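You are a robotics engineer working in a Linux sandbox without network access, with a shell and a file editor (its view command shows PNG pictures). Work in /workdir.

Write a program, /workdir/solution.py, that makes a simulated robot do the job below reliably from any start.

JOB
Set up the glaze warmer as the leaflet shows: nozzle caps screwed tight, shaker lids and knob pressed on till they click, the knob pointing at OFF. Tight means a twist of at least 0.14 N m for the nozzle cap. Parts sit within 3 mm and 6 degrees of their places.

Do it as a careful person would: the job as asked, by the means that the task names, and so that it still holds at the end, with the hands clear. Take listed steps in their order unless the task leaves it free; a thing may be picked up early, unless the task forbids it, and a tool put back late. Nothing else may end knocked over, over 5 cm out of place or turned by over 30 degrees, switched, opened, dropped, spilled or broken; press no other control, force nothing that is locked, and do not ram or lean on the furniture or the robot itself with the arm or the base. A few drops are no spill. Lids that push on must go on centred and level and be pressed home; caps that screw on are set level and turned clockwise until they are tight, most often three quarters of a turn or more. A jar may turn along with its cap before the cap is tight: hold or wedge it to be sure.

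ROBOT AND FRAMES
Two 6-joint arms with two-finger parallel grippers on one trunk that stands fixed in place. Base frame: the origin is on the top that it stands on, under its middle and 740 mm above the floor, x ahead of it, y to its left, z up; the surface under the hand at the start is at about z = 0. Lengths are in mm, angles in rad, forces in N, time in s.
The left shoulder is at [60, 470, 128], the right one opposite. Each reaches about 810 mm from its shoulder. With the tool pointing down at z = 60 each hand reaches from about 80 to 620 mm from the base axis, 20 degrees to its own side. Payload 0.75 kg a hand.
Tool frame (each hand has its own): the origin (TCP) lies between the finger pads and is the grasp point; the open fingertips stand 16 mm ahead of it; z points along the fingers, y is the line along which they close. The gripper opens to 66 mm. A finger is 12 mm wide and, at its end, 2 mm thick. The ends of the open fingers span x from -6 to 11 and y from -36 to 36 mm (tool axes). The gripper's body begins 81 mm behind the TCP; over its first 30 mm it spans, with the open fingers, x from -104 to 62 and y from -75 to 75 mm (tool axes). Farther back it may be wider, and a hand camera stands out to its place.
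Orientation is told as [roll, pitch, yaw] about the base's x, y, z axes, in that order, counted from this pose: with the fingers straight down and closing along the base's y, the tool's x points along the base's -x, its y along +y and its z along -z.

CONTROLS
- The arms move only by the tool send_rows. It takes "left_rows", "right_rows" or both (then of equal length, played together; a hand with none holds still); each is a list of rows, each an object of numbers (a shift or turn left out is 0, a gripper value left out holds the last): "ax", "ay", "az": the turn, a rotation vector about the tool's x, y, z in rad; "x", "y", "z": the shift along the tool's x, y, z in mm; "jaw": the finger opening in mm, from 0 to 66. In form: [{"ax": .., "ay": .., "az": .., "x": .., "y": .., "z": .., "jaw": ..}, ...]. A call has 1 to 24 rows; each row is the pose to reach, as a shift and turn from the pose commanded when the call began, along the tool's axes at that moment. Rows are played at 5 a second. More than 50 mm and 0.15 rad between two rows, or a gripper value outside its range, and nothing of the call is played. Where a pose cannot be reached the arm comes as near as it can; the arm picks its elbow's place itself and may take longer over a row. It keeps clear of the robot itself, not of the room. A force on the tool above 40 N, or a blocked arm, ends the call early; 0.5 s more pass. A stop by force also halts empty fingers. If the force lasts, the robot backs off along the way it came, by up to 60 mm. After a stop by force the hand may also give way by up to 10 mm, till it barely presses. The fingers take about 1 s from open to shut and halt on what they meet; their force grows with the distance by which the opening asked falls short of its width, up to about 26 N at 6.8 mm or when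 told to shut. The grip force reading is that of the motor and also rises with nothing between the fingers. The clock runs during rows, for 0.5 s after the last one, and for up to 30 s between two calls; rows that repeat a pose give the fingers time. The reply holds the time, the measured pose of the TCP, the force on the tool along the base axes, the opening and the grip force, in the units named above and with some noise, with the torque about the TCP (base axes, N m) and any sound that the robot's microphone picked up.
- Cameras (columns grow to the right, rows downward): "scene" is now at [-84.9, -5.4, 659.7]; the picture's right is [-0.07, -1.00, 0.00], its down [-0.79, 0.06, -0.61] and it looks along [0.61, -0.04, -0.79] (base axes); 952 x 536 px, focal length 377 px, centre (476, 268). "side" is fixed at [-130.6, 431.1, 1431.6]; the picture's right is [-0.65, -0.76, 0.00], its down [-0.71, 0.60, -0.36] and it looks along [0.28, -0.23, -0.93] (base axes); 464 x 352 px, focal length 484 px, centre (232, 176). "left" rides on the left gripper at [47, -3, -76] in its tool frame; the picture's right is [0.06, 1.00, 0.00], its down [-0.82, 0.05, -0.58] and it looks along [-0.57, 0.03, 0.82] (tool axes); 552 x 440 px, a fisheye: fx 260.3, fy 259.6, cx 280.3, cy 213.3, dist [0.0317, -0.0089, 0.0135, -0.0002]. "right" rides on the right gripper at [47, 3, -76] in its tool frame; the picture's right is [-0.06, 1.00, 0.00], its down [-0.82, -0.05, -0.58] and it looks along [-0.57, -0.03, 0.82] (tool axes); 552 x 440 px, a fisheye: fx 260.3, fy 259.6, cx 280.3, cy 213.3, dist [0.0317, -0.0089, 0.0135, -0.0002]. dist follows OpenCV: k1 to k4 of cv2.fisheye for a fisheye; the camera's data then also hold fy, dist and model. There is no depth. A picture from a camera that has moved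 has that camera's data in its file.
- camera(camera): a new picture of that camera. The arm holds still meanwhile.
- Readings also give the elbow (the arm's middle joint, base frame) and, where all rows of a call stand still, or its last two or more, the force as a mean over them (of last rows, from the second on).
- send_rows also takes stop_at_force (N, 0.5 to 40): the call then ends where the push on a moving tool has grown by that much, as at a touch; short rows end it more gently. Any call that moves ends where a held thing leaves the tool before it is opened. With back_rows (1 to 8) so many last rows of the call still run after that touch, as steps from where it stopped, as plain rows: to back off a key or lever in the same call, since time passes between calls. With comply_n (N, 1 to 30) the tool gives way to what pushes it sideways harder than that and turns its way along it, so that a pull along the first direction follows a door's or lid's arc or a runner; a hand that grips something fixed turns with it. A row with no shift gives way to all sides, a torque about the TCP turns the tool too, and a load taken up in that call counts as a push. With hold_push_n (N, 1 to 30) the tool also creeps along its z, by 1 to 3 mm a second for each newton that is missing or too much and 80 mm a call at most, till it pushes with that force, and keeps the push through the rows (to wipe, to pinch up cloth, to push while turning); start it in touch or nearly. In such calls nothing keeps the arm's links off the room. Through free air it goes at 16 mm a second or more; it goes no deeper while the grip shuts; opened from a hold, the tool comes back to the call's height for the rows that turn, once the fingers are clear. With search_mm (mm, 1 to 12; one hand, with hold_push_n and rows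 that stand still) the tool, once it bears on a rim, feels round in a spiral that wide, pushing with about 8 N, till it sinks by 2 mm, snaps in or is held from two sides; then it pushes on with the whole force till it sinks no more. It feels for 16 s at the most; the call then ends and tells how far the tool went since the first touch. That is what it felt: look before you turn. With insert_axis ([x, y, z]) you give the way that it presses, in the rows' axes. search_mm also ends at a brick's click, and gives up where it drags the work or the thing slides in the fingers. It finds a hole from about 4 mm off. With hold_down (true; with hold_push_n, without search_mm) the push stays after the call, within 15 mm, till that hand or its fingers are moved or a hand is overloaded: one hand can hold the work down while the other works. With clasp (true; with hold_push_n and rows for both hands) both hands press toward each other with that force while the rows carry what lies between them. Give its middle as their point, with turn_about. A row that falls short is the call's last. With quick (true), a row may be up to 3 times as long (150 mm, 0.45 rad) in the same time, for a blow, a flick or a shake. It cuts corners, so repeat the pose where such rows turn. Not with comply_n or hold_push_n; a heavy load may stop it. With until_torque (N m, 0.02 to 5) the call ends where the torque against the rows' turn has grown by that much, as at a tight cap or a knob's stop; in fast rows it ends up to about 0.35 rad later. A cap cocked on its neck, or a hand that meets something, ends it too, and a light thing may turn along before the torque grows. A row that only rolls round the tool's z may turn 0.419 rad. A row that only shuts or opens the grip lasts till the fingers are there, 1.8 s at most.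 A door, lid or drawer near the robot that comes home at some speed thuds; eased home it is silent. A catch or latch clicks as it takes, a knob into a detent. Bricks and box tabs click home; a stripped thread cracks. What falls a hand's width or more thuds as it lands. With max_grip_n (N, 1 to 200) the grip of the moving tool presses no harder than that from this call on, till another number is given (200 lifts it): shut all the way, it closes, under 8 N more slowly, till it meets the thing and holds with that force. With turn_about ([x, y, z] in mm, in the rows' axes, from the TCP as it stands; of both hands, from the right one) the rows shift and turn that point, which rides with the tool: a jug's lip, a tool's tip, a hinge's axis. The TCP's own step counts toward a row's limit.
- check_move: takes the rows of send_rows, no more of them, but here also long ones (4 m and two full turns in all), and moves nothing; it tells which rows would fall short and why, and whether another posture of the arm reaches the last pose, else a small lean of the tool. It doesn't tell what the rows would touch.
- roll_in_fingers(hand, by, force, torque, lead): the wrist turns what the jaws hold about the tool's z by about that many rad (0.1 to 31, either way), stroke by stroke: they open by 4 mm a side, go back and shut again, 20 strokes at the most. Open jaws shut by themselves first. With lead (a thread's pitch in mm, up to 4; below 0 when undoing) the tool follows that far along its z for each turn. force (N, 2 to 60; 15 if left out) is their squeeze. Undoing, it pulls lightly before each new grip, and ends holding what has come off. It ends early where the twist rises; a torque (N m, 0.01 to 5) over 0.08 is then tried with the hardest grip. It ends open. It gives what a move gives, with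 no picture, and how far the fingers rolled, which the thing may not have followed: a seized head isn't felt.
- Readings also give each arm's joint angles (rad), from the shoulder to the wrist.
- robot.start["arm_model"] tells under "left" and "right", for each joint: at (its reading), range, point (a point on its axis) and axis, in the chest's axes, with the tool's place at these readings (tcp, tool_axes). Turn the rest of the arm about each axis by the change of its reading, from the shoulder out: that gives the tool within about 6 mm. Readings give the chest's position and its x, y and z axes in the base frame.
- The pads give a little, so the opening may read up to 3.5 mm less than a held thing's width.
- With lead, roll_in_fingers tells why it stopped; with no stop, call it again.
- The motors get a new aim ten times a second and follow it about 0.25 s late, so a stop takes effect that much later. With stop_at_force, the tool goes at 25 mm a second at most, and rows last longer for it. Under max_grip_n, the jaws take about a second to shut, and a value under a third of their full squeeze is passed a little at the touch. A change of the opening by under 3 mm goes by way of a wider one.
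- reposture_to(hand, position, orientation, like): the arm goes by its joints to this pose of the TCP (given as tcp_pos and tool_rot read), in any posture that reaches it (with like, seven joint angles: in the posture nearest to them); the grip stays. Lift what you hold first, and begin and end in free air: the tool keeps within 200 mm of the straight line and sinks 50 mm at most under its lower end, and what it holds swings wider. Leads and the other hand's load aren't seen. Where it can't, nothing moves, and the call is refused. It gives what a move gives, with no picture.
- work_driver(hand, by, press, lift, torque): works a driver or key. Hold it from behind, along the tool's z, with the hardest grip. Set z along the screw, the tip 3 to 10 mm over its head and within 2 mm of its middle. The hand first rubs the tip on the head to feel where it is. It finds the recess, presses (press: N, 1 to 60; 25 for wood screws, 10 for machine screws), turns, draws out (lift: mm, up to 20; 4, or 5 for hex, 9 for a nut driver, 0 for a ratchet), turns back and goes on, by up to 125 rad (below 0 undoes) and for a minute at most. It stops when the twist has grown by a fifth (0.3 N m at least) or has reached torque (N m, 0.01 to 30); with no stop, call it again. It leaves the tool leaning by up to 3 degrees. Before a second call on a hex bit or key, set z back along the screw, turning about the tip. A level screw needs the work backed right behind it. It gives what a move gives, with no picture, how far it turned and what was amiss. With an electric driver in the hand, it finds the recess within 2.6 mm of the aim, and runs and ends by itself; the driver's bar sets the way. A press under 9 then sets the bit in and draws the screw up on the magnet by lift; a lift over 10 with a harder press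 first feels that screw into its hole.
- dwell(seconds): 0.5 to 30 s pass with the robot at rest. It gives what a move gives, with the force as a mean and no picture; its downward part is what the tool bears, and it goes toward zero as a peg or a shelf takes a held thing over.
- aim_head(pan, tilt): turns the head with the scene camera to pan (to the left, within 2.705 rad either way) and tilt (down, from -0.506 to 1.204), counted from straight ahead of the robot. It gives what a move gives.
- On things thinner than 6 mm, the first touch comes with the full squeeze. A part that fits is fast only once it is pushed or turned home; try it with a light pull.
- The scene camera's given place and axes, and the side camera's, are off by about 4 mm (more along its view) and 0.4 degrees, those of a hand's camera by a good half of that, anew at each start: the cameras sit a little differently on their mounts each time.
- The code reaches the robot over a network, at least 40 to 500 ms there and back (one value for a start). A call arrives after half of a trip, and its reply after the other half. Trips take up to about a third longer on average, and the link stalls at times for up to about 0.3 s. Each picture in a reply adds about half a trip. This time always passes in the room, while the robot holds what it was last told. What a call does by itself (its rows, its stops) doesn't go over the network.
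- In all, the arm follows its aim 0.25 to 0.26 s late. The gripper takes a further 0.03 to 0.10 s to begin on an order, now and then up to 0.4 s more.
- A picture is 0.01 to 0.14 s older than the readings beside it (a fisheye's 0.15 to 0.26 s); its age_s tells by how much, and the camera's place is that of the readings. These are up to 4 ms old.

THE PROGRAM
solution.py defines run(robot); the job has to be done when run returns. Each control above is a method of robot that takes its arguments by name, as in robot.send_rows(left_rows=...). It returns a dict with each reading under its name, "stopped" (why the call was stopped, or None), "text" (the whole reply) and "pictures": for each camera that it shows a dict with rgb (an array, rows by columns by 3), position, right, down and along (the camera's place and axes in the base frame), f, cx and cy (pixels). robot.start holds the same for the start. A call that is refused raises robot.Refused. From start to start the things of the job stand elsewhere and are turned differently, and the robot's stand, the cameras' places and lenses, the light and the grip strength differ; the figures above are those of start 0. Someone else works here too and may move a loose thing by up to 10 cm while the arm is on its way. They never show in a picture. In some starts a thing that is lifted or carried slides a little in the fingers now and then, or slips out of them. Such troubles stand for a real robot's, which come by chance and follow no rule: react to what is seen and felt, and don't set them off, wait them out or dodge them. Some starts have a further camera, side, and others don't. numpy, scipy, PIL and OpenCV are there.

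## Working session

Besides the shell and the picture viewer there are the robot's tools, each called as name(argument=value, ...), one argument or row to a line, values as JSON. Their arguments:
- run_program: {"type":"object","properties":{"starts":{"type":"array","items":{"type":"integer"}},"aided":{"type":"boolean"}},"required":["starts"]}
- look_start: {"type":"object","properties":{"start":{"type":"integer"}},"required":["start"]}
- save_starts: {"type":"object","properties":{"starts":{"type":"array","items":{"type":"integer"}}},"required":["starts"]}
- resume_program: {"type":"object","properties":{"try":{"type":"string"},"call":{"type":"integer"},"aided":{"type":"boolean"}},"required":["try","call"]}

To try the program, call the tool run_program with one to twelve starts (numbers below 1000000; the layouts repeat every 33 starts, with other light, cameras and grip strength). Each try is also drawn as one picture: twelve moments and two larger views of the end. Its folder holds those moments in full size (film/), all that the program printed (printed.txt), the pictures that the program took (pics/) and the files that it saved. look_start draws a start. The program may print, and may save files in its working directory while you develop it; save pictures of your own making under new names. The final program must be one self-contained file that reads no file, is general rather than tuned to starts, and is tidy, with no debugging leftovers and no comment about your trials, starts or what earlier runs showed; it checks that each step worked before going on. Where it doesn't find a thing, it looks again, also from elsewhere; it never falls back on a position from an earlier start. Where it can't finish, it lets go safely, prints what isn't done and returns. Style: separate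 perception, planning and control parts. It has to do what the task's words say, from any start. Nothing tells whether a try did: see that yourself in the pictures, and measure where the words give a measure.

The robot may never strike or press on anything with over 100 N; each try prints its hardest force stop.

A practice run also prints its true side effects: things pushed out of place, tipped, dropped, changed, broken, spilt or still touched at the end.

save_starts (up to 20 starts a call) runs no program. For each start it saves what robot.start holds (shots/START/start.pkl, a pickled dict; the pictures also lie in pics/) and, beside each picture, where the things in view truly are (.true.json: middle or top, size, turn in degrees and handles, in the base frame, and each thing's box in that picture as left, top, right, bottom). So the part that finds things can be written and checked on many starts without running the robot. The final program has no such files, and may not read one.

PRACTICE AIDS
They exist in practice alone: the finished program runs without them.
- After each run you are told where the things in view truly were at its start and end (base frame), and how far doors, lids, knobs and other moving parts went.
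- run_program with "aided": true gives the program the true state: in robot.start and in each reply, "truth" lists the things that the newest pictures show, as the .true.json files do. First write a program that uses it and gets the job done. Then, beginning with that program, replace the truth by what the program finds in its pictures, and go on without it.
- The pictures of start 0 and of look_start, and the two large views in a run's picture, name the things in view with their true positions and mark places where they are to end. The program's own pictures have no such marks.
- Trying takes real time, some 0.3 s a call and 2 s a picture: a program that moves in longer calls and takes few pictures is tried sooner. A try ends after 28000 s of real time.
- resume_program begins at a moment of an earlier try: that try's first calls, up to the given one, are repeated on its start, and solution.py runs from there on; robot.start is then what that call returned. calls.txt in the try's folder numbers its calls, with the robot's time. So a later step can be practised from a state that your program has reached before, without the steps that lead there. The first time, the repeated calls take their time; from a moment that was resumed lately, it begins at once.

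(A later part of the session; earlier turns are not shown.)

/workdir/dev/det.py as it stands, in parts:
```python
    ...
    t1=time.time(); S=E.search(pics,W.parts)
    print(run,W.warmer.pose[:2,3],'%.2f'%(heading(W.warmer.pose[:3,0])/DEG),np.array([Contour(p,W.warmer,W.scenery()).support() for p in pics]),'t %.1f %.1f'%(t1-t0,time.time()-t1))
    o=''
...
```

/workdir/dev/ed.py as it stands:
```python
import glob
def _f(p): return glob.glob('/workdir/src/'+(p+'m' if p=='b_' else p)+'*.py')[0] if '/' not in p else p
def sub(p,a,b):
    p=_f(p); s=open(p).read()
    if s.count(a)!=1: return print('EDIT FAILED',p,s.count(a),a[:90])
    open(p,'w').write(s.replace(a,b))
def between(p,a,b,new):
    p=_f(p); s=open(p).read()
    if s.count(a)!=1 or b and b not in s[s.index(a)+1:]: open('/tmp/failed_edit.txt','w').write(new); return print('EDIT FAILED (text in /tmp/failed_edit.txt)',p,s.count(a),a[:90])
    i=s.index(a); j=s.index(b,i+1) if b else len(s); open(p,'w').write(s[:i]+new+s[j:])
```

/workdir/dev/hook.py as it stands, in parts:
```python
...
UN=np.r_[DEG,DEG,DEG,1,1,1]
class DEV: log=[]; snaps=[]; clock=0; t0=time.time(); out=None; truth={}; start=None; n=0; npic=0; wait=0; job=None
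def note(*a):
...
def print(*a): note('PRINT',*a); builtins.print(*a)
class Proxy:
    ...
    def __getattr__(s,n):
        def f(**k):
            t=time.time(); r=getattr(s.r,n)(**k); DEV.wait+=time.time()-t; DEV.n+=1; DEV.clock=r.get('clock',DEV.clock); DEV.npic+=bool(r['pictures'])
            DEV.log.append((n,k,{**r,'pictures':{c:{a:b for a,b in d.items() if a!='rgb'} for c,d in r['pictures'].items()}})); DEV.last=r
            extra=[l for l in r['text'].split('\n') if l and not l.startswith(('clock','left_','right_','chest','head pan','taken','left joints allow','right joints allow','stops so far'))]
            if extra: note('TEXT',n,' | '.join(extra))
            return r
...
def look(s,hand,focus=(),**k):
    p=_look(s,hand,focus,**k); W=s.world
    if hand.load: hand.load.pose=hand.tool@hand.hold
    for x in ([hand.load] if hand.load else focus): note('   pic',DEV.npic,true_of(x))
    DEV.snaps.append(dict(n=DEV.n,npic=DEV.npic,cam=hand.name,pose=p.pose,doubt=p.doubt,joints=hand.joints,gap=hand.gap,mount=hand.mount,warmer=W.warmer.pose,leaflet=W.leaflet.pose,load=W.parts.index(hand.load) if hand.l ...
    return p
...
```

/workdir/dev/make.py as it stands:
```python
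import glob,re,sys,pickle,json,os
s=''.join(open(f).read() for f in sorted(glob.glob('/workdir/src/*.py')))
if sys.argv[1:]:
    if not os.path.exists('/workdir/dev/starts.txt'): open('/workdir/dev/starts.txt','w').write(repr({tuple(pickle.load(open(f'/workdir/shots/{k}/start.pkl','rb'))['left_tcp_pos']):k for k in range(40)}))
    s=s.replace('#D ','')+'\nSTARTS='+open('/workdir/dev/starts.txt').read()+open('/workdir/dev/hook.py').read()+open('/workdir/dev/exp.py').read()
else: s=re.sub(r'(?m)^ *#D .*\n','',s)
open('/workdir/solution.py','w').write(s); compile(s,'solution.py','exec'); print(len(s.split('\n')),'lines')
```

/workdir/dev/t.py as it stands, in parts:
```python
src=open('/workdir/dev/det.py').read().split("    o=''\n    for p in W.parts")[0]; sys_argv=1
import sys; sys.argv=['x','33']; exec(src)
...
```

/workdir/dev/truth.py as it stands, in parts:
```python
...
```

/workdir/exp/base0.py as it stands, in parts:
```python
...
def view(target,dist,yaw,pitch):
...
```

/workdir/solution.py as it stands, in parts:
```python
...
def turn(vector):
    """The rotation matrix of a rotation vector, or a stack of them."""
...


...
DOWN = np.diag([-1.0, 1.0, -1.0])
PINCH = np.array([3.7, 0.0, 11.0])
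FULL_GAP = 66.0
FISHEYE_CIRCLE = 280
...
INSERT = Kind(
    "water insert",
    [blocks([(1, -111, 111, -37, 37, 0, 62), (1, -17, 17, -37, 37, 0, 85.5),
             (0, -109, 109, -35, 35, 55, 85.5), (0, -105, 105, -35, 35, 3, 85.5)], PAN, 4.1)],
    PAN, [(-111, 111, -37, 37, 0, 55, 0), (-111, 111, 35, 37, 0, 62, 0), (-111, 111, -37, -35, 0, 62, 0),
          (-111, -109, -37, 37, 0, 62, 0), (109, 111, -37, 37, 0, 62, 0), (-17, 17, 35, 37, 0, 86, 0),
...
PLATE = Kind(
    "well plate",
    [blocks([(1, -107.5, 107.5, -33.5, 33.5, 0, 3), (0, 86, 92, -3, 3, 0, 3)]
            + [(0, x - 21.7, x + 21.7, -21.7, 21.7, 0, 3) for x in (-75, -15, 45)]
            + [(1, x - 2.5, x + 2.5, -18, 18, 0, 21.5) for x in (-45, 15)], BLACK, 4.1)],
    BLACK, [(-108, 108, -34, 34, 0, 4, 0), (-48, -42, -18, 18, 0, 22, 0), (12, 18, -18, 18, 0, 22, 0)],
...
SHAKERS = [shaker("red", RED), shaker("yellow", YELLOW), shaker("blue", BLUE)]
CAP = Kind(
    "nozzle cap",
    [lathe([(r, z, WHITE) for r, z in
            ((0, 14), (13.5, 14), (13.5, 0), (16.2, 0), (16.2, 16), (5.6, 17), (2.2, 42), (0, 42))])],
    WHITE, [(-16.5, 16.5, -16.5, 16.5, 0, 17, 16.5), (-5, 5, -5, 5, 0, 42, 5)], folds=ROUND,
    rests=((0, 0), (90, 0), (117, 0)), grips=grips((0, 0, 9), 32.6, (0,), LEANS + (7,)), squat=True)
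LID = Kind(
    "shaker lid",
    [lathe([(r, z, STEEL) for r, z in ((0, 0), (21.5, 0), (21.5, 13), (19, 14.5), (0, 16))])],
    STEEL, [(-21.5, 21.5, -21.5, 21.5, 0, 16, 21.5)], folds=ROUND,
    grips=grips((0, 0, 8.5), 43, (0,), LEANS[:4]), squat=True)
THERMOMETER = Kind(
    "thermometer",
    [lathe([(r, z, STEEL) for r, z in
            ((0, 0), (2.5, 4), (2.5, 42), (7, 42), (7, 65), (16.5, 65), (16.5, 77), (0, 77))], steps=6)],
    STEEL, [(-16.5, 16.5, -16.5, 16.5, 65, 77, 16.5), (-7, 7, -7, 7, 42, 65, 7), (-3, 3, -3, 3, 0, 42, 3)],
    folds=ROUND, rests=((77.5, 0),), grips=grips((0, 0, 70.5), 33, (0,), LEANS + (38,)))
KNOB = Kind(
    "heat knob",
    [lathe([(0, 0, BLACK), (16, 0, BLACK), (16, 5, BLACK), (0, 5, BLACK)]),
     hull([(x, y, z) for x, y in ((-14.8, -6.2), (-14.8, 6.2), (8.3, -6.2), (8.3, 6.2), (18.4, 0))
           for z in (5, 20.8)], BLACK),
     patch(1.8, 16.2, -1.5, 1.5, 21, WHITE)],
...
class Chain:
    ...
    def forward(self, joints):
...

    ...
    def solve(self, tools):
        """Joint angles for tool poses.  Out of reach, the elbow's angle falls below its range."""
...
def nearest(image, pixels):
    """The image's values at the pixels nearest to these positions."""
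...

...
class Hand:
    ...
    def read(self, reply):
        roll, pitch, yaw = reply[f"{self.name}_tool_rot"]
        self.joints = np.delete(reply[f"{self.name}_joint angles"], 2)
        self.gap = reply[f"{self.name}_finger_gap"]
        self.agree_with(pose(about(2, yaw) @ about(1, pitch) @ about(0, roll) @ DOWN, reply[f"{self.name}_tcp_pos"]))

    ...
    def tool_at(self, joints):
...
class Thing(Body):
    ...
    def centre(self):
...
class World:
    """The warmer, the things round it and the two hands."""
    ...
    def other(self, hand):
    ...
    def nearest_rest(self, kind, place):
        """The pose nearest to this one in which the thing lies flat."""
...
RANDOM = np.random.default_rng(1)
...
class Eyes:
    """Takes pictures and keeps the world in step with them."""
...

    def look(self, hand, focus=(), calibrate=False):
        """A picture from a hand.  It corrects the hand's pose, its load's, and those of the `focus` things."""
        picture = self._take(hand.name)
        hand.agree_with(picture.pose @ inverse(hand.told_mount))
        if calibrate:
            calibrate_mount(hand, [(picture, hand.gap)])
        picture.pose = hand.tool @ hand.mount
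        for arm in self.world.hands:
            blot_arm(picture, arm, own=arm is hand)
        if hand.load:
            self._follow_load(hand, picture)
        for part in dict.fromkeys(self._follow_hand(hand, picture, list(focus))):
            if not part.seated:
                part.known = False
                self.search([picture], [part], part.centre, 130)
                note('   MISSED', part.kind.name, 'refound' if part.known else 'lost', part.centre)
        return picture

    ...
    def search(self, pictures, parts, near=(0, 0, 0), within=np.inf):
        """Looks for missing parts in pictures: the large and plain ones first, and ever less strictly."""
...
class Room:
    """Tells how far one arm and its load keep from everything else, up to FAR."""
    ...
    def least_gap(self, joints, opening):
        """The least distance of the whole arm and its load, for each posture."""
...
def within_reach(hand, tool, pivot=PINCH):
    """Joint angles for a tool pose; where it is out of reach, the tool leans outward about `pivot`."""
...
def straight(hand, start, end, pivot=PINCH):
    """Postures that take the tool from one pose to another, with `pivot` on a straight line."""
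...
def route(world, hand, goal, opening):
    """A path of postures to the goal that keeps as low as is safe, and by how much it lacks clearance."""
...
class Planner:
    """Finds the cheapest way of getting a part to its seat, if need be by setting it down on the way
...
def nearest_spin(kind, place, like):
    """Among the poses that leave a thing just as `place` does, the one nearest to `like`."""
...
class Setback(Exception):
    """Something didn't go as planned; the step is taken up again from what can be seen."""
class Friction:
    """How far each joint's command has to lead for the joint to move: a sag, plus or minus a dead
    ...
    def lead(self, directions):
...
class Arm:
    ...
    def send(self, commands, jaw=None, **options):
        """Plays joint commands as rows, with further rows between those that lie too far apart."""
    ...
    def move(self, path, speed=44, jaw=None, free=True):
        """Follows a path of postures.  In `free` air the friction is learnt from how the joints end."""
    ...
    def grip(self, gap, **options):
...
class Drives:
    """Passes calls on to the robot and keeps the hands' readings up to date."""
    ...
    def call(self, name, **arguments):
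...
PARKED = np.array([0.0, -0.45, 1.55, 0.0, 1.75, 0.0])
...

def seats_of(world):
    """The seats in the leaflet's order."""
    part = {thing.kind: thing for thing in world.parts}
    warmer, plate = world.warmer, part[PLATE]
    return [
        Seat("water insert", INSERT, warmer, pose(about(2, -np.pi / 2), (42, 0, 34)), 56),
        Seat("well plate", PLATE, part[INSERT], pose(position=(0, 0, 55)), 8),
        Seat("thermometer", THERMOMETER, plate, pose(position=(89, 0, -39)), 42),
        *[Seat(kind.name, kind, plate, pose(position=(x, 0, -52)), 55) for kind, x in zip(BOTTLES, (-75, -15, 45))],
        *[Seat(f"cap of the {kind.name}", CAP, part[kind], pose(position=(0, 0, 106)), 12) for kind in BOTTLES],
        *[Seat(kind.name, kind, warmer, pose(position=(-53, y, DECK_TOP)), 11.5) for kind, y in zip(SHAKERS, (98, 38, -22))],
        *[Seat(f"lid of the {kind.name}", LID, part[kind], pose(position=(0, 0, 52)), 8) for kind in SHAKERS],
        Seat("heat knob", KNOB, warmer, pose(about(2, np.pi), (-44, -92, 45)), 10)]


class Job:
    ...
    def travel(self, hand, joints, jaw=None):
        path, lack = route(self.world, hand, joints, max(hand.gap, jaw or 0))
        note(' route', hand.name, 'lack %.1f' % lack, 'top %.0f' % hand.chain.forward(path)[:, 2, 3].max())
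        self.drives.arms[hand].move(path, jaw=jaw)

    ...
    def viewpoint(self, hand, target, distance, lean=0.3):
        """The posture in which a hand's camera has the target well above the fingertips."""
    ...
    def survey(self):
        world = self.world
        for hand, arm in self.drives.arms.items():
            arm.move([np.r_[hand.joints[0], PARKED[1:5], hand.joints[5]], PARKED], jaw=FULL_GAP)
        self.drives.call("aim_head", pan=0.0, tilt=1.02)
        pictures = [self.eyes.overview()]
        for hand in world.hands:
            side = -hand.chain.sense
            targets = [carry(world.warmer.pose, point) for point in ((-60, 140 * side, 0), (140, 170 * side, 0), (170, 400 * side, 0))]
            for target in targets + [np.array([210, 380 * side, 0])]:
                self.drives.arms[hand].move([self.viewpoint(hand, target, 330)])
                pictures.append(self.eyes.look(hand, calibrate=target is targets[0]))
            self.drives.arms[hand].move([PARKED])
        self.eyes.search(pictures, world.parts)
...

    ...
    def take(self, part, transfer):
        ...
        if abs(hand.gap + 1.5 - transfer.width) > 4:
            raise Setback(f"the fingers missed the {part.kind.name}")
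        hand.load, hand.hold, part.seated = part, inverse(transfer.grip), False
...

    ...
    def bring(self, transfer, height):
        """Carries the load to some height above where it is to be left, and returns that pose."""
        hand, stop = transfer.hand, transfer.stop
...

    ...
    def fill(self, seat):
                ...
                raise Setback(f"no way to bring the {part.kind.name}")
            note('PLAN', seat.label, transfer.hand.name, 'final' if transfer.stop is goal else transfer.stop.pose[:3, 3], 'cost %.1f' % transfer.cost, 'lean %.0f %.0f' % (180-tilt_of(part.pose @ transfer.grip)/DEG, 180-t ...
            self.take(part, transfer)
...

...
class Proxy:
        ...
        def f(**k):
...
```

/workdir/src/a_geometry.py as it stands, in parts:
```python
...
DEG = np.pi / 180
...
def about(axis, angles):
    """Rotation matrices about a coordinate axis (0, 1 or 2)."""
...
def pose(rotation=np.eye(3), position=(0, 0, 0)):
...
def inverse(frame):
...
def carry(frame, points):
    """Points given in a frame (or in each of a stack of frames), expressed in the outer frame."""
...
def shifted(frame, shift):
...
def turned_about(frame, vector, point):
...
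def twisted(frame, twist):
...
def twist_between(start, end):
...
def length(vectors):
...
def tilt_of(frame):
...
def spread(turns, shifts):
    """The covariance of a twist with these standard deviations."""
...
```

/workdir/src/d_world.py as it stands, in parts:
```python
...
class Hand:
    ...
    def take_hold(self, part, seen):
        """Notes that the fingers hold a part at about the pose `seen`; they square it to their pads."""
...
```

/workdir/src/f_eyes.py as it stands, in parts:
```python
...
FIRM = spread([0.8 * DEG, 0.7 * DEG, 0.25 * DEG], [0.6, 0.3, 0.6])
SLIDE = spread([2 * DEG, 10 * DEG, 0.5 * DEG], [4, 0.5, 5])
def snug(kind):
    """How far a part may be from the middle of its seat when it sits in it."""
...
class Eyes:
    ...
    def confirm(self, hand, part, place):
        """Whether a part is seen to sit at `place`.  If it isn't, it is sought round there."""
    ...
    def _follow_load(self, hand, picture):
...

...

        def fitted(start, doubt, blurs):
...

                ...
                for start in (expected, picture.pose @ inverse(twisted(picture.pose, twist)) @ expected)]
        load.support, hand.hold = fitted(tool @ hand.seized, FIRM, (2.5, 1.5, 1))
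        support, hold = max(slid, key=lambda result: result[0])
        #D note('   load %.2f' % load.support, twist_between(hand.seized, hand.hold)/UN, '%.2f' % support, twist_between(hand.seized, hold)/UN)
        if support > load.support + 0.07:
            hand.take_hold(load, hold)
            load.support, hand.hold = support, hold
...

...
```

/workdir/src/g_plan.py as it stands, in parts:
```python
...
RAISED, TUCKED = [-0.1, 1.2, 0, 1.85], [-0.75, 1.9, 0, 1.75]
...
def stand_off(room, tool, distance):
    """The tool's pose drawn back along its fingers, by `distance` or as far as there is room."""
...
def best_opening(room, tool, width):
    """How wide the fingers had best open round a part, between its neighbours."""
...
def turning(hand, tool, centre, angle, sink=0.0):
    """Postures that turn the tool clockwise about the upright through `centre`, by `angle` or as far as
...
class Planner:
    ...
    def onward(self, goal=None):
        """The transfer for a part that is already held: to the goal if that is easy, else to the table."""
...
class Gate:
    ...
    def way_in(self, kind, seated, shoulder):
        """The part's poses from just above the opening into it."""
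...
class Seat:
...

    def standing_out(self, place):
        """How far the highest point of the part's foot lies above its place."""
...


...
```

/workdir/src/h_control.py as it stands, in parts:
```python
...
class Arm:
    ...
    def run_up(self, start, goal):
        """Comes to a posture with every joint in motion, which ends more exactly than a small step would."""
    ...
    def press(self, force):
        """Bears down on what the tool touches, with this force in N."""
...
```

```bash
cd /workdir; cat > src/i_job.py <<'E'


# ======================================================================================
# Control: handling parts under the hand's camera
# ======================================================================================

class Worker:
    """One arm at work: it gets about, and takes, fits, fastens and leaves parts."""
    TIGHT = 0.2         # N m

    def __init__(self, arm, eyes):
        self.arm, self.hand, self.eyes, self.world = arm, arm.hand, eyes, eyes.world

    # ---- getting about

    def travel(self, joints, jaw=None):
        path = route(self.world, self.hand, joints, max(self.hand.gap, jaw or 0))
        if path is None:
            raise Setback(f"the {self.hand.name} arm finds no free way")
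        #D note(' route', self.hand.name, 'gap %.1f' % Room(self.world, self.hand).least_gap(path[len(path)//4:1+3*len(path)//4], self.hand.gap).min(), 'top %.0f' % self.hand.chain.forward(path)[:, 2, 3].max())
        self.arm.move(path, jaw=jaw)

    def slide(self, *tools, **options):
        """Goes through tool poses on straight lines."""
        legs = itertools.pairwise([self.hand.tool, *tools])
        self.arm.move(np.vstack([straight(self.hand, start, end)[1:] for start, end in legs]), **options)

    def steer(self, tool, pivot, tolerance, tries=3):
        """Brings the tool to a pose from above, till its point `pivot` is within `tolerance` sideways."""
        hand, point = self.hand, pose(position=pivot)
        start, goal = (within_reach(hand, shifted(tool, height * Z), pivot) for height in (6, 0))
        for _ in range(tries):
            miss = twist_between(hand.tool @ point, hand.tool_at(goal) @ point)
            #D note('  steer', miss/UN)
            if length(miss[3:5]) < tolerance and abs(miss[5]) < 1.5 and length(miss[:3]) < 1.5 * DEG * tolerance:
                return
            self.arm.run_up(start, goal)

    def unfold(self):
        """Leaves the starting pose upward and swings out of the head camera's view."""
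        waist, *_, wrist = self.hand.joints
        self.arm.move([np.r_[waist, RAISED, wrist], np.r_[0, RAISED, 0], PARKED], jaw=FULL_GAP)

    def park(self):
        if abs(self.hand.joints - PARKED).max() > 0.1:
            self.travel(PARKED)

    def look(self, focus=()):
        self.eyes.look(self.hand, focus)
        if self.world.warmer.support < 0.3:
            raise Setback("the warmer isn't seen where it was")

    def views(self, targets, distance):
        """Pictures of those of the targets that this arm can get a view of."""
        pictures = []
        for target in targets:
            joints = viewpoint(self.world, self.hand, target, distance)
            if joints is not None:
                with contextlib.suppress(Setback):
                    self.travel(joints, FULL_GAP)
                    pictures.append(self.eyes.look(self.hand))
        self.park()
        return pictures

    # ---- taking and leaving parts

    def locate(self, part):
        """The part's pose as seen now, which must be near the one expected."""
        expected = part.pose
        self.look([part])
        part.pose = nearest_spin(part.kind, part.pose, expected)
        change = twist_between(expected, part.pose)
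        if not part.known or length(change[:3]) > 15 * DEG or length(change[3:]) > 12:
            raise Setback(f"the {part.kind.name} isn't where it was")
        return part.pose

    def take(self, part, transfer):
        room, tool = Room(self.world, self.hand, without=[part]), part.pose @ transfer.grip
        self.travel(within_reach(self.hand, stand_off(room, tool, 65)), best_opening(room, tool, transfer.width))
        self.slide(self.locate(part) @ transfer.grip @ pose(position=-0.5 * Z), speed=20)
        self.steer(self.locate(part) @ transfer.grip, PINCH, 1.5, tries=2)
        self.seize(part, transfer.width)

    def seize(self, part, width, force=200):
        seen = inverse(self.hand.tool) @ part.pose
        self.arm.grip(0, force)
        #D note(' gap', self.hand.gap, width)
        if not max(width - 5.5, EMPTY_GAP) < self.hand.gap < width + 2.5:
            self.let_go(part, width)
            raise Setback(f"the fingers missed the {part.kind.name}")
        self.hand.take_hold(part, seen)

    def let_go(self, part, width):
        """Opens the fingers round a part and draws them back."""
        room = Room(self.world, self.hand, without=[part])
        self.arm.grip(best_opening(room, self.hand.tool, width))
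        self.hand.load = None
        self.slide(stand_off(room, self.hand.tool, 55), speed=20)

    def bring(self, transfer, height):
        """Carries the load to some height above where it is to be left, and returns that pose."""
        hand, stop = self.hand, transfer.stop
        place = nearest_spin(hand.load.kind, stop.pose if stop.arrival is None else stop.arrival, transfer.release @ hand.hold)
        self.travel(within_reach(hand, shifted(place, height * Z) @ inverse(hand.hold), hand.hold[:3, 3]))
        return place

    def set_down(self, transfer):
        hand, part = self.hand, self.hand.load
        place = self.bring(transfer, 20)
        self.look()
        self.steer(shifted(place, 3 * Z) @ inverse(hand.hold), hand.hold[:3, 3], 2, tries=1)
        self.slide(shifted(hand.tool, (place[2, 3] - 1 - (hand.tool @ hand.hold)[2, 3]) * Z), speed=5, free=False)
        part.pose = self.world.nearest_rest(part.kind, hand.tool @ hand.hold)
        part.doubt = spread([0.1 * DEG, 0.1 * DEG, 3 * DEG], [3, 3, 0.15])
        self.let_go(part, hand.gap)
        self.look([part])

    # ---- putting parts into their seats

    def watch(self, seat):
        """The load's pose as seen now."""
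        hand, before = self.hand, self.hand.seized
        self.look([seat.host] if seat.host.seated else [])
        if hand.load.support < 0.3:
            raise Setback(f"the {seat.kind.name} isn't seen in the fingers")
        if length(twist_between(before, hand.seized)[:3]) > 10 * DEG:
            raise Setback(f"the {seat.kind.name} has slid in the fingers")
        return hand.tool @ hand.hold

    def mount(self, seat, transfer):
        like = self.bring(transfer, seat.depth + 25)
        self.watch(seat)
        for gate in seat.gates:
            self.enter(seat, gate, like)
        if not seat.kind.squat:
            self.sink(seat, like)

    def enter(self, seat, gate, like):
        """Tries the load into an opening, lightly, and each time a little more aside, till it is seen inside."""
        hand, clicks = self.hand, self.arm.drives.clicks
        for attempt in range(8):
            aside = np.r_[2 * np.sin(1.9 * attempt) / seat.kind.radius * Z, 0.55 * np.sqrt(attempt) * about(2, 2.4 * attempt)[0]]
            for last in (False, True):
                poses = gate.way_in(seat.kind, twisted(seat.nearest(like), aside), hand.chain.shoulder)
                self.steer(poses[0] @ inverse(hand.hold), hand.hold[:3, 3], 0.7 if any(gate.slant) else 0.4, 3 if last else 1)
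                if last:
                    start = pose(poses[0][:3, :3], np.r_[poses[0][:2, 3], (hand.tool @ hand.hold)[2, 3]])
                    #D note('  aimed', twist_between(hand.tool @ hand.hold, poses[0])/UN)
                    self.slide(*(poses[1:] @ inverse(start) @ hand.tool), speed=5 + 5 * any(gate.slant), free=False)
                heights = seat.foot_heights(self.watch(seat)) - gate.height
            #D note(' PECK', seat.label, attempt, '%.1f %.1f' % (heights.min(), heights.max()))
            if heights.max() < -0.4 * gate.stroke or self.arm.drives.clicks > clicks:
                return
            self.slide(shifted(hand.tool, (8 - heights.min()) * Z), speed=8, free=False)
        raise Setback(f"the {seat.kind.name} doesn't go in")

    def sink(self, seat, like):
        """Lowers the load to the bottom of its seat in short steps, easing off where it sticks."""
        hand = self.hand
        for _ in range(3):
            path = straight(hand, hand.tool, shifted(seat.nearest(like), -1.5 * Z) @ inverse(hand.hold))[1:]
            for piece in np.array_split(path, (len(path) + 1) // 2):
                self.arm.move(piece, speed=8, free=False)
                if hand.tool[2, 3] - hand.tool_at(piece[-1])[2, 3] > 5:
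                    break
            if seat.foot_heights(self.watch(seat)).max() < 2 + seat.kind.radius / 50:
                return
            self.slide(shifted(hand.tool, 4 * Z), speed=8, free=False)
        raise Setback(f"the {seat.kind.name} sticks on its way in")

    # ---- fastening

    def press_home(self, seat, clicks):
        """Presses the load on, ever harder, till more than so many clicks have been heard."""
        for force in (6, 12, 18, 24):
            clicked = self.arm.drives.clicks > clicks
            self.arm.press(force)
            #D note(' press', force, self.arm.drives.clicks - clicks, seat.foot_heights(self.hand.tool @ self.hand.hold).mean().round(1), DEV.last[self.hand.name + '_force'])
            if clicked:
                break
        self.arm.press(0)
        return self.arm.drives.clicks > clicks

    def screw(self, seat):
        """Turns the held cap clockwise about its own axis till it is tight."""
        hand, place = self.hand, seat.pose
        for _ in range(24):
            cap = self.watch(seat)
            upright = shifted(nearest_spin(CAP, place, cap), (cap[2, 3] - place[2, 3]) * Z)
            path, angle = turning(hand, upright @ inverse(hand.hold), place[:3, 3], 1.4, sink=2)
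            if angle < 0.2:
                self.wind_back(seat)
            elif self.stroke(path):
                return True
        return False

    def stroke(self, path):
        try:
            self.arm.move(path, speed=30, free=False, until_torque=self.TIGHT)
        except Setback as setback:
            if "torque" not in str(setback):
                raise
            return True
        return False

    def wind_back(self, seat):
        """Opens the fingers, turns the wrist back round the cap, and takes a new grip."""
        hand, cap, width = self.hand, self.hand.load, self.hand.gap + 1
        cap.pose, cap.doubt, cap.seated = hand.tool @ hand.hold, snug(CAP), True
        path, _ = turning(hand, shifted(hand.tool, 2 * Z), cap.pose[:3, 3], -4.2)
        self.arm.grip(width + 18)
        hand.load = None
        self.arm.move(path)
        like = hand.tool @ hand.hold
        self.steer(nearest_spin(CAP, self.locate(cap), like) @ inverse(hand.hold), PINCH, 1.0, tries=2)
        self.seize(cap, width)


# ======================================================================================
# The job
# ======================================================================================

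class Job:
    """Works through the leaflet's steps."""

    def __init__(self, robot):
        self.world = World(robot.start)
        self.drives = Drives(robot, self.world)
        self.eyes = Eyes(self.drives.call, self.world)
        self.workers = {hand: Worker(arm, self.eyes) for hand, arm in self.drives.arms.items()}
        self.seats = seats_of(self.world)

    def overview(self):
        for worker in self.workers.values():
            worker.park()
        for pan, tilt in ((0.0, 1.02), (0.25, 0.9), (-0.25, 0.9)):
            self.drives.call("aim_head", pan=pan, tilt=tilt)
            picture = self.eyes.overview()
            if picture:
                return picture
        raise Setback("the warmer isn't to be seen")

    def survey(self, scatter=0):
        """Looks over the whole table with all cameras for the parts that are missing."""
        pictures = [self.overview()]
        for hand, worker in self.workers.items():
            side = [1, -hand.chain.sense, 1]
            targets = np.r_[carry(self.world.warmer.pose, np.multiply([(-60, 140, 0), (140, 170, 0), (170, 400, 0)], side)),
                            np.multiply([(210, 380, 0)], side)]
            pictures += worker.views(targets + scatter * RANDOM.normal(size=targets.shape) * [1, 1, 0], 330)
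        self.eyes.search(pictures, self.world.parts)
        #D for p in self.world.parts: note('found', p.kind.name, p.known, p.centre, '%.0f' % (tilt_of(p.pose)/DEG))

    def find(self, kind):
        """A loose part of this kind.  If none is known, it is sought where it was last seen, then everywhere."""
        parts = [part for part in self.world.parts if part.kind is kind and not part.seated]
        if not any(part.known for part in parts):
            place, pictures = parts[0].centre * [1, 1, 0], [self.overview()]
            for hand, worker in self.workers.items():
                if 150 < length(place - hand.chain.shoulder) < 620 and place[0] > 50:
                    pictures += worker.views([place], 280)
            self.eyes.search(pictures, parts, place, 250)
        if not any(part.known for part in parts):
            self.survey(scatter=40)
        part = max(parts, key=lambda part: (any(hand.load is part for hand in self.workers), part.known, part.centre[1]))
        if not part.known:
            raise Setback(f"the {kind.name} isn't to be seen")
        return part

    def fetch(self, part, goal):
        """Has a part in one hand so that it can go to the goal, after what stop-overs that takes."""
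        for _ in range(5):
            held = any(hand.load is part for hand in self.workers)
            transfer = Planner(self.world, part).onward(goal) if held else Planner(self.world, part).transfer(goal)
            if transfer is None:
                break
            #D note('PLAN', part.kind.name, transfer.hand.name, 'final' if transfer.stop is goal else transfer.stop.pose[:3, 3], 'cost %.1f' % transfer.cost, 'lean %.0f %.0f' % (180-tilt_of(part.pose @ transfer.grip)/DEG, 180-tilt_of(transfer.release)/DEG), part.centre)
            self.workers[self.world.other(transfer.hand)].park()
            if not held:
                self.workers[transfer.hand].take(part, transfer)
            if transfer.stop is goal:
                return transfer
            self.workers[transfer.hand].set_down(transfer)
            if not part.known:
                raise Setback(f"the {part.kind.name} isn't where it was set down")
        raise Setback(f"there is no way to bring the {part.kind.name}")

    def fill(self, seat):
        transfer = self.fetch(self.find(seat.kind), seat.stop())
        hand, worker, part, clicks = transfer.hand, self.workers[transfer.hand], transfer.hand.load, self.drives.clicks
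        worker.mount(seat, transfer)
        seat.part = part
        fast = worker.screw(seat) if seat.kind is CAP else worker.press_home(seat, clicks) if seat.kind.squat else True
        place = seat.nearest(hand.tool @ hand.hold)
        worker.let_go(part, hand.gap)
        if not self.eyes.confirm(hand, part, place):
            seat.part = None
            raise Setback(f"the {seat.label} doesn't sit in its place")
        #D note('SEATED', seat.label, fast)
        seat.done = True

    def recover(self):
        """Takes stock after a setback: what has left the fingers is missing."""
        for hand, worker in self.workers.items():
            part = hand.load
            if part and hand.gap < EMPTY_GAP:
                part.pose, part.known, hand.load = hand.tool @ hand.hold, False, None
            for seat in self.seats:
                if part and seat.part is part:
                    part.pose, part.known, part.seated, seat.done = seat.pose, True, True, True
                    worker.let_go(part, hand.gap)

    def put_down_loads(self):
        for hand, worker in self.workers.items():
            transfer = hand.load and Planner(self.world, hand.load).onward()
            if transfer:
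                worker.set_down(transfer)

    def persist(self, step, tries):
        """Takes a step, again after each setback, and tells whether it got through."""
        for _ in range(tries):
            try:
                step()
                return True
            except Setback as setback:
                print(str(setback)[:110])
                with contextlib.suppress(Setback):
                    self.recover()
        return False

    def run(self):
        for worker in self.workers.values():
            self.persist(worker.unfold, 2)
        if self.persist(self.survey, 2):
            for seat in self.seats:
                #D if not wanted(seat): continue
                if seat.host is self.world.warmer or seat.host.seated:
                    if not self.persist(functools.partial(self.fill, seat), 3):
                        self.persist(self.put_down_loads, 3)
        for worker in self.workers.values():
            self.persist(worker.park, 3)
        undone = [seat.label for seat in self.seats if not seat.done]
        print("Not done: " + ", ".join(undone) if undone else "The glaze warmer is set up.")


def run(robot):
    Job(robot).run()
E
python3 - <<'E'
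import sys; sys.path.insert(0,'dev')
from ed import *
between('g_','    def standing_out','def seats_of','''    def foot_heights(self, place):
        """How far the points round the part's foot lie above their places."""
        return carry(place, self.kind.shell[self.kind.shell[:, 2] < 0.5])[:, 2] - self.pose[2, 3]


''')
sub('b_','FULL_GAP = 66.0','FULL_GAP, EMPTY_GAP = 66.0, 1.5')
sub('f_','def look(self, hand, focus=(), calibrate=False):','def look(self, hand, focus=()):')
sub('f_','        if calibrate:\n','        if hand.mount is hand.told_mount:\n')
sub('f_','''        load.support, hand.hold = fitted(tool @ hand.seized, FIRM, (2.5, 1.5, 1))
''','''        load.support, hand.hold = fitted(tool @ hand.seized, FIRM, (2.5, 1.5, 1))
        if max(support for support, _ in slid) < 0.6 > load.support:
            slid += [fitted(turned_about(expected, angle * DEG * tool[:3, 1], carry(tool, PINCH)), SLIDE / 2, (7, 4, 2.5, 1.5, 1))
                     for angle in (-80, -60, -45, -30, -15, 15, 30, 45, 60, 80)]
''')
sub('dev/hook.py',"'stops so far'","'stops so far','hardest press','stopped in'")
sub('dev/hook.py',"(x.pose,x.known,x.seated)","(x.pose,x.known,x.seated,x.doubt)")
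sub('dev/hook.py',"gap=hand.gap,","gap=hand.gap,hold=hand.hold,seized=hand.seized,")
E
grep -n "calibrate" dev/det.py; sed -i 's/,calibrate=[^)]*)/)/' dev/det.py; grep -n "E.look" dev/det.py; sed -n '/^class Body/,/^def cast/p' src/a_geometry.py
cat > dev/exp.py <<'E'
def wanted(seat):
    back=seat.kind in (INSERT,PLATE,THERMOMETER) or 'pandan' in seat.label or 'straw' in seat.label
    return back if DEV.start in (8,13,10) else seat.kind in (*SHAKERS,KNOB,LID)
def screw(s,seat):
    hand,arm,place=s.hand,s.arm,seat.pose; h=hand.name; total=0; fine='pandan' in seat.label
    def st(tag): note(' TURN',tag,'%.2f'%total,'lag %.1f'%((arm.command-hand.joints)[5]*1e3*hand.chain.sense),'q5 %.3f'%(hand.joints[5]*hand.chain.sense),'twist %.2f'%hand.twist,'F',DEV.last[h+'_force'],'gap',hand.gap,DEV.last[h+'_gripper_force'])
    force=(8 if DEV.start==8 else 13 if DEV.start==13 else 200) if fine else (200 if DEV.start==8 else 13)
    arm.grip(0,force); extra=0
    for i in range(40):
        small=fine and total>4.1
        cap=s.watch(seat) if not small or i%5==0 else hand.tool@hand.hold
        upright=shifted(nearest_spin(CAP,place,cap),(cap[2,3]-place[2,3])*Z)
        path,angle=turning(hand,upright@inverse(hand.hold),place[:3,3],1.4,sink=2)
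        if angle<0.2: s.wind_back(seat); arm.grip(0,force); st('regrip'); continue
        if small: path,angle=turning(hand,upright@inverse(hand.hold),place[:3,3],.1,sink=1)
        q=hand.tool
        try: arm.move(path,speed=30,free=False,**({} if fine else {'until_torque':0.2})); stop=None
        except Setback as e: stop=str(e)
        total+=-twist_between(q,hand.tool)[2]; st(stop)
        if stop and not fine or small and (arm.command-hand.joints)[5]*hand.chain.sense>0.016: extra+=1
        if extra>=(6 if fine else 2) or total>8: break
    arm.send([arm.command]*5); st('rest'); s.watch(seat)
    return True
Worker.screw=screw
E
python3 dev/make.py dev; python3 -m pyflakes solution.py 2>&1 | head
```

```text
25:        pics.append(E.overview() if c=='scene' else E.look(W.hands[c=='right'],calibrate=i<3))
25:        pics.append(E.overview() if c=='scene' else E.look(W.hands[c=='right']))
class Body:
    """Solids at a pose that is known up to the covariance `doubt` of a twist."""
    solids: list
    pose: np.ndarray
    doubt: np.ndarray = field(default_factory=lambda: spread(1e-4, 1e-2))

    def outline(self, eye):
        local = carry(inverse(self.pose), eye)
        points, spans = zip(*(solid.outline(local) for solid in self.solids))
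        return carry(self.pose, np.vstack(points)), np.vstack(spans) @ self.pose[:3, :3].T


def cast(bodies, eye, rays):
2561 lines
python3.13: No module named pyflakes
```

```bash
cd /workdir; cat dev/det.py | head -40; python3 dev/truth.py | head -5; python3 - <<'E'
import json,glob
print(json.load(open(sorted(glob.glob('/workdir/shots/1/pics/*scene*.true.json')+glob.glob('/workdir/shots/1/*scene*.true.json'))[0])))
E
```

```text
exec(open('/workdir/dev/lib.py').read())
class Fake:
    def camera(s,camera): return s.r
osg=Search.sightings
def sg(s,kind,*a):
    r=osg(s,kind,*a); o=''
    for x in r:
        v=versus(Thing(kind,OFF@x.thing.pose),tr); e=abs(v[0]).max() if v else 99
        o+=' | %s %d %.1f %.2f'%('OK' if e<4 else '~%d'%e if length(v[0][:3])<25 else 'x',x.score,x.suits,x.support)
    if os.environ.get('V') or any(x.support>.45 and abs((versus(Thing(kind,OFF@x.thing.pose),tr) or [np.ones(1)*99])[0][:3]).max()>25 for x in r if kind is not CAP): print('  ',kind.name[:8],o)
    return r
Search.sightings=sg; import os
for run in sys.argv[1:]:
    log=pickle.load(open(f'runs/004_start{run}/log.pkl','rb')); tr={}
    for n,k,r in log:
        for t in r.get('truth',[]): tr[t['name'],tuple(np.round(np.array(t['centre'])/30))]=t
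    tr=list(tr.values()); W=World(log[0][2]); R=Fake(); E=Eyes(lambda n,**k:R.camera(**k),W); pics=[]; t0=time.time()
    items=[]
    for n,k,r in log[1:12]:
        if n=='camera': items.append((k['camera'],last,r))
        else: last=r
    for i,(c,last,r) in enumerate(items[:1]+items[:0:-1]):
        for h in W.hands: h.read(last)
        R.r=r
        pics.append(E.overview() if c=='scene' else E.look(W.hands[c=='right']))
    pl=[t for t in tr if t['name']=='well plate'][0]['centre']; OFF=pose(np.eye(3),(pl[0]-45,pl[1]-285,0))@inverse(W.warmer.pose)
    t1=time.time(); S=E.search(pics,W.parts)
    print(run,W.warmer.pose[:2,3],'%.2f'%(heading(W.warmer.pose[:3,0])/DEG),np.array([Contour(p,W.warmer,W.scenery()).support() for p in pics]),'t %.1f %.1f'%(t1-t0,time.time()-t1))
    o=''
    for p in W.parts:
        if not p.known: print('   MISSING',p.kind.name); continue
        v=versus(Thing(p.kind,OFF@p.pose),tr); p.known=False; bodies=W.scenery()+[Body([TABLE_TOP],W.warmer.pose)]; p.known=True; s=S.rate(p); o+=' %.2f'%s.support
        if v is None or abs(v[0]).max()>3.5: print('   ',p.kind.name,v and v[0],v and v[1]['tilt'],'%.2f'%s.support)
    print('  ',o)
    mont([draw(p,[W.warmer,W.leaflet]+W.standing(),1)[:440,(200 if p.lens is None else 0):][:,:552] for p in pics],3,f'v/d{run}.png')
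    ims=[]
    for t in tr:
        if t['name'] in('dial thermometer',) or (t['name'] in('heat knob','shaker lid') and not any(p.known and p.kind is NAMES[t['name']] and abs(versus(Thing(p.kind,OFF@p.pose),[t])[0]).max()<6 for p in W.parts)):
            c=carry(inverse(OFF),t['centre'])
            for p in pics:
water insert {(223.0, 76.0, 86.0)} set()
  0:461,375,55/y-77 1:549,332,53/y106/T9 2:475,365,55/y-90 3:537,434,54/y29/T6 4:488,407,54/y167/T6 5:529,427,55/y-99 6:499,451,55/y-96 7:425,365,55/y-90 8:432,357,55/y93 9:215,270,55/y-47/T7 10:457,287,53/y166/T5 11:499,308,53/y156/T5 12:461,453,53/y-162/T5 13:493,426,53/y-81/T13 14:465,346,55/y68 15:446,320,54/y157/T5 16:488,143,55/y89 17:470,389,55/y-104 18:505,332,55/y-85 19:519,345,55/y-66 20:516,430,55/y110 21:469,420,55/y128 22:475,365,55/y-90 23:509,373,51/y-105/T8 24:475,265,55/y-90 25:475,265,55/y-90 26:519,306,52/y-4/T5 27:425,315,55/y-90 28:488,420,55/y-74 29:511,407,55/y65 30:498,371,53/y-43/T6 31:555,360,53/y-180/T5 32:496,409,55/y89 33:461,375,55/y-77 34:549,332,53/y106/T9
well plate {(215.0, 67.0, 22.0)} set()
  0:320,315,31/y-90 1:370,265,31/y-90 2:370,365,31/y-90 3:370,365,31/y-90 4:320,365,31/y-90 5:370,365,31/y-90 6:370,365,31/y-90 7:320,365,31/y-90 8:320,315,31/y-90 9:370,265,31/y-90 10:270,265,31/y-90 11:320,265,31/y-90 12:270,415,31/y-90 13:320,365,31/y-90 14:320,265,31/y-90 15:270,265,31/y-90 16:370,265,31/y-90 17:320,315,31/y-90 18:370,265,31/y-90 19:370,265,31/y-90 20:370,365,31/y-90 21:320,365,31/y-90 22:370,365,31/y-90 23:320,315,31/y-90 24:370,265,31/y-90 25:370,265,31/y-90 26:320,315,31/y-90 27:320,315,31/y-90 28:370,365,31/y-90 29:370,315,31/y-90 30:320,315,31/y-90 31:370,315,31/y-90 32:370,315,31/y-90 33:320,315,31/y-90 34:370,265,31/y-90
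chocolate glaze bottle {(42.0, 42.0, 118.0)} set()
{'time_s': 0.0, 'things': [{'name': 'water insert', 'centre': [549.0, 332.0, 53.0], 'size': [223.0, 76.0, 86.0], 'yaw': 106.0, 'tilt': 9, 'foot_top_z': [-1.0, 106.0], 'box': [285, 187, 397, 244]}, {'name': 'well plate', 'centre': [370.0, 265.0, 31.0], 'size': [215.0, 67.0, 22.0], 'yaw': -90.0, 'tilt': 0, 'foot_top_z': [20.0, 42.0], 'box': [297, 271, 412, 305]}, {'name': 'chocolate glaze bottle', 'centre': [484.0, 119.0, 71.0], 'size': [42.0, 42.0, 118.0], 'yaw': 169.0, 'tilt': 0, 'foot_top_z': [12.0, 130.0], 'box': [421, 208, 447, 257]}, {'name': 'strawberry glaze bottle', 'centre': [194.0, 425.0, 63.0], 'size': [42.0, 42.0, 118.0], 'yaw': -99.0, 'tilt': 16, 'foot_top_z': [-2.0, 128.0], 'box': [192, 335, 265, 377]}, {'name': 'pandan glaze bottle', 'centre': [137.0, 293.0, 21.0], 'size': [42.0, 42.0, 118.0], 'yaw': -180.0, 'tilt': 90, 'foot_top_z': [0.0, 42.0], 'box': [281, 363, 329, 442]}, {'name': 'red sugar shaker', 'centre': [170.0, -251.0, 20.0], 'size': [40.0, 40.0, 60.0], 'yaw': -90.0, 'tilt': 90, 'foot_top_z': [-4.0, 44.0], 'box': [621, 380, 653, 424]}, {'name': 'yellow sugar shaker', 'centre': [290.0, -311.0, 42.0], 'size': [40.0, 40.0, 60.0], 'yaw': 147.0, 'tilt': 0, 'foot_top_z': [12.0, 72.0], 'box': [645, 316, 679, 351]}, {'name': 'blue sugar shaker', 'centre': [190.0, -375.0, 30.0], 'size': [40.0, 40.0, 60.0], 'yaw': -132.0, 'tilt': 0, 'foot_top_z': [0.0, 60.0], 'box': [693, 375, 734, 411]}, {'name': 'dial thermometer', 'centre': [463.0, -482.0, 10.0], 'size': [33.0, 33.0, 77.0], 'yaw': 133.0, 'tilt': 78, 'foot_top_z': [-21.0, 41.0], 'box': [700, 266, 743, 287]}, {'name': 'nozzle cap', 'centre': [408.0, -201.0, 33.0], 'size': [33.0, 33.0, 42.0], 'yaw': -59.0, 'tilt': 0, 'foot_top_z': [12.0, 54.0], 'box': [580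, 273, 598, 293]}, {'name': 'nozzle cap', 'centre': [444.0, -310.0, 33.0], 'size': [33.0, 33.0, 42.0], 'yaw': 100.0, 'tilt': 0, 'foot_top_z': [12.0, 54.0], 'box': [631, 262, 650, 282]}, {'name': 'nozzle cap', 'centre': [401.0, -397.0, 33.0], 'size': [33.0, 33.0, 42.0], 'yaw': -155.0, 'tilt': 0, 'foot_top_z': [12.0, 54.0], 'box': [679, 281, 699, 301]}, {'name': 'shaker lid', 'centre': [347.0, -225.0, 20.0], 'size': [43.0, 43.0, 16.0], 'yaw': -90.0, 'tilt': 0, 'foot_top_z': [12.0, 28.0], 'box': [593, 300, 618, 322]}, {'name': 'shaker lid', 'centre': [361.0, -313.0, 20.0], 'size': [43.0, 43.0, 16.0], 'yaw': 42.0, 'tilt': 0, 'foot_top_z': [12.0, 28.0], 'box': [638, 296, 663, 319]}, {'name': 'shaker lid', 'centre': [323.0, -447.0, 17.0], 'size': [43.0, 43.0, 16.0], 'yaw': -21.0, 'tilt': 28, 'foot_top_z': [-3.0, 37.0], 'box': [715, 317, 738, 341]}, {'name': 'heat knob', 'centre': [502.0, -214.0, 23.0], 'size': [32.0, 35.0, 21.0], 'yaw': -175.0, 'tilt': 0, 'foot_top_z': [12.0, 33.0], 'box': [582, 244, 599, 258]}]}
```

```bash
cd /workdir; export OMP_NUM_THREADS=1; mkdir -p dev/worlds; cat > dev/cachew.py <<'E'
src=open('/workdir/dev/det.py').read().split("    o=''\n    for p in W.parts")[0].replace('Search.sightings=sg;','')
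exec(src+"    pickle.dump((W.warmer.pose,W.leaflet.pose,[p.pose for p in W.parts]),open(f'/workdir/dev/worlds/{int(run)%33}.pkl','wb'))\n".replace('\t',''))
E
sed -i "s/^src=\(.*\)\.replace('Search.sightings=sg;','')/src=\1.replace('Search.sightings=sg; ','')/" dev/cachew.py
cat > dev/mock.py <<'E'
"""kinematic dry run of the job on cached worlds: python3 dev/mock.py layout.. (V=1 for all notes)"""
import glob,sys,pickle,time,os,traceback
exec(compile(''.join(open(f).read() for f in sorted(glob.glob('/workdir/src/*.py'))).replace('#D ',''),'/workdir/solution.py','exec'))
np.set_printoptions(precision=1,suppress=True,linewidth=250,floatmode='fixed'); UN=np.r_[DEG,DEG,DEG,1,1,1]
class DEV: last=None
def wanted(s): return True
def note(*a):
    if os.environ.get('V') or a[0]=='PLAN' and (os.environ.get('P') or not isinstance(a[3],str) or float(a[4].split()[1])>6) or a[0]==' route' and float(a[2].split()[1])<-3 and os.environ.get('P'): print('%.0f'%R.t,*a)
class Mock:
    class Refused(Exception): pass
    def __init__(s,start):
        s.start=start; s.W=World(start); s.q={h.name:h.joints for h in s.W.hands}; s.c=dict(s.q); s.gap={'left':66,'right':66}; s.t=0; s.n=0; s.pics=0; s.turn=0; s.F=Friction()
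    def reply(s,**k):
        r={'stopped':None,**k}; s.n+=1; s.t+=.75
        for h in s.W.hands:
            n=h.name; T=h.chain.forward(s.q[n]); r.update({n+'_tcp_pos':T[:3,3],n+'_tool_rot':Rotation.from_matrix(T[:3,:3]@DOWN).as_euler('xyz'),n+'_joint angles':np.insert(s.q[n],2,0),n+'_finger_gap':s.gap[n],n+'_torque':np.zeros(3),n+'_force':np.zeros(3)})
        DEV.last=r; return r
    def aim_head(s,**k): return s.reply()
    def reposture_to(s,hand,like,**k): s.c[hand]=np.delete(like,2); return s.reply()
    def send_rows(s,**k):
        for h in s.W.hands:
            n=h.name; rows=k.get(n+'_rows',[]); T=h.chain.forward(s.c[n]); assert len(rows)<=24
            for r in rows:
                s.t+=.2; c=h.chain.solve(T@pose(turn(np.array([r['ax'],r['ay'],r['az']])),(r['x'],r['y'],r['z'])))
                if abs(c-s.c[n]).max()>.45: print('JUMP',c*10,s.c[n]*10)
                load=J.world.hands[n=='right'].load
                if 'until_torque' in k: s.turn+=abs(c-s.c[n])[5]
                s.c[n]=c; s.q[n]=np.clip(s.q[n],c-s.F.lead(c,1),c-s.F.lead(c,-1))
                if 'jaw' in r: s.gap[n]=r['jaw'] or s.width-1
                if s.turn>5.24: s.turn=0; return s.reply(stopped='torque')
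        return s.reply(**({'heard':'snap'} if any(f.name=='press' for f in traceback.extract_stack()) else {}))
_sz=Worker.seize
def seize(s,part,width,*a,**k): R.width=width; return _sz(s,part,width,*a,**k)
Worker.seize=seize
def look(s,hand,focus=()):
    R.pics+=1; R.t+=1
    for p in s.world.parts: p.support=.9
    return 1
def overview(s):
    W=s.world
    if not W.warmer.known:
        W.warmer.pose,W.leaflet.pose,ps=cache; W.warmer.known=W.leaflet.known=True
    return 1
def search(s,*a):
    for p,q in zip(s.world.parts,cache[2]):
        if not p.known: p.pose,p.known=q,True
def confirm(s,hand,part,place): part.pose=place; part.seated=True; return look(s,hand)
Eyes.look,Eyes.overview,Eyes.search,Eyes.confirm=look,overview,search,confirm
for k in sys.argv[1:]:
    cache=pickle.load(open(f'/workdir/dev/worlds/{k}.pkl','rb')); R=Mock(pickle.load(open(f'/workdir/shots/{k}/start.pkl','rb'))); J=Job(R); t=time.time(); print('==',k); J.run(); print('sim %.0f calls %d pics %d cpu %.0f'%(R.t,R.n,R.pics,time.time()-t))
E
python3 dev/cachew.py 33 19; (python3 dev/cachew.py 1 6 7 12 13 22 28 31 >/dev/null 2>&1 &); P=1 python3 dev/mock.py 0 19 2>&1 | cut -c1-150
```

```text
33 [274.8   25.59] 0.17 [0.95 0.88 0.81 0.86 0.84 0.92 0.92] t 1.9 27.7
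19 [321.75 -27.94] -0.24 [0.94 0.88 0.86 0.86 0.86 0.91 0.93] t 1.7 19.2
== 0
45 PLAN water insert left final cost 0.1 lean 0 0 [460.4 372.5  54.9]
74 PLAN well plate left final cost 2.7 lean 0 0 [318.7 311.0  31.3]
106 PLAN thermometer right final cost 4.6 lean 28 60 [ 465.5 -391.1   16.1]
140 PLAN chocolate bottle left final cost 0.0 lean 0 0 [410.8 155.9  71.2]
171 PLAN strawberry bottle left final cost 0.8 lean 0 0 [140.4 224.9  59.1]
197 PLAN pandan bottle left final cost 1.3 lean 15 15 [134.0  79.4  59.0]
228 PLAN nozzle cap right [110.0 -80.0   0.0] cost 12.8 lean 0 0 [ 375.4 -179.0   33.1]
252 PLAN nozzle cap right [110.0  80.0   0.0] cost 14.2 lean 0 0 [110.0 -80.0  21.0]
270 PLAN nozzle cap right [430.0   0.0  12.0] cost 20.3 lean 7 7 [110.0  80.0  21.0]
292 PLAN nozzle cap right [110.0 -80.0   0.0] cost 15.0 lean 7 7 [430.0  -0.0  33.0]
314 PLAN nozzle cap right [110.0  80.0   0.0] cost 16.6 lean 0 0 [110.0 -80.0  21.0]
there is no way to bring the nozzle cap
332 PLAN nozzle cap right [430.0   0.0  12.0] cost 20.3 lean 7 7 [110.0  80.0  21.0]
354 PLAN nozzle cap right [110.0 -80.0   0.0] cost 14.8 lean 7 7 [430.0  -0.0  33.0]
376 PLAN nozzle cap right [110.0  80.0   0.0] cost 16.6 lean 0 0 [110.0 -80.0  21.0]
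394 PLAN nozzle cap right [430.0   0.0  12.0] cost 20.3 lean 7 7 [110.0  80.0  21.0]
416 PLAN nozzle cap right [110.0 -80.0   0.0] cost 15.0 lean 7 7 [430.0  -0.0  33.0]
there is no way to bring the nozzle cap
438 PLAN nozzle cap right [110.0  80.0   0.0] cost 16.6 lean 0 0 [110.0 -80.0  21.0]
456 PLAN nozzle cap right [430.0   0.0  12.0] cost 20.3 lean 7 7 [110.0  80.0  21.0]
479 PLAN nozzle cap right [110.0 -80.0   0.0] cost 14.9 lean 7 7 [430.0  -0.0  33.0]
502 PLAN nozzle cap right [110.0  80.0   0.0] cost 16.6 lean 0 0 [110.0 -80.0  21.0]
519 PLAN nozzle cap right [430.0   0.0  12.0] cost 20.3 lean 7 7 [110.0  80.0  21.0]
there is no way to bring the nozzle cap
541 PLAN nozzle cap right final cost 5.4 lean 7 7 [430.0  -0.0  33.0]
658 PLAN nozzle cap right final cost 1.2 lean 0 0 [ 375.6 -257.1   33.2]
726 PLAN red shaker right final cost 9.3 lean 60 30 [ 120.9 -194.8   19.9]
761 PLAN yellow shaker right final cost 9.9 lean 45 45 [ 107.0 -267.5   19.9]
797 PLAN blue shaker right final cost 1.2 lean 15 15 [ 148.6 -357.6   30.2]
824 PLAN shaker lid right final cost 4.6 lean 15 15 [ 297.7 -178.9   20.0]
852 PLAN shaker lid right final cost 2.3 lean 0 0 [ 310.9 -248.9   20.1]
881 PLAN shaker lid right final cost 2.1 lean 0 0 [ 259.2 -379.6   20.1]
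910 PLAN heat knob right final cost 0.2 lean 0 0 [ 436.9 -232.2   22.6]
Not done: cap of the chocolate bottle
sim 948 calls 351 pics 198 cpu 48
== 19
44 PLAN water insert left final cost 0.9 lean 12 12 [518.7 337.9  54.9]
there is no way to bring the well plate
there is no way to bring the well plate
there is no way to bring the well plate
72 PLAN red shaker right final cost 10.6 lean 45 45 [ 152.0 -291.0   19.9]
106 PLAN yellow shaker right final cost 0.0 lean 0 0 [ 262.6 -310.2   42.4]
133 PLAN blue shaker right final cost 1.1 lean 15 15 [ 179.5 -424.4   30.2]
159 PLAN shaker lid right final cost 4.1 lean 15 15 [ 283.9 -204.6   20.1]
184 PLAN shaker lid right final cost 2.1 lean 0 0 [ 342.5 -310.6   20.1]
210 PLAN shaker lid right final cost 2.1 lean 0 0 [ 325.0 -401.8   20.1]
237 PLAN heat knob right [ 249.0 -239.4   12.0] cost 14.9 lean 23 60 [ 536.7 -272.3   17.2]
259 PLAN heat knob right final cost 0.2 lean 0 0 [ 250.0 -239.9   22.6]
Not done: well plate, thermometer, chocolate bottle, strawberry bottle, pandan bottle, cap of the chocolate bottle, cap of the strawberry bottle, cap 
sim 295 calls 108 pics 64 cpu 15
```

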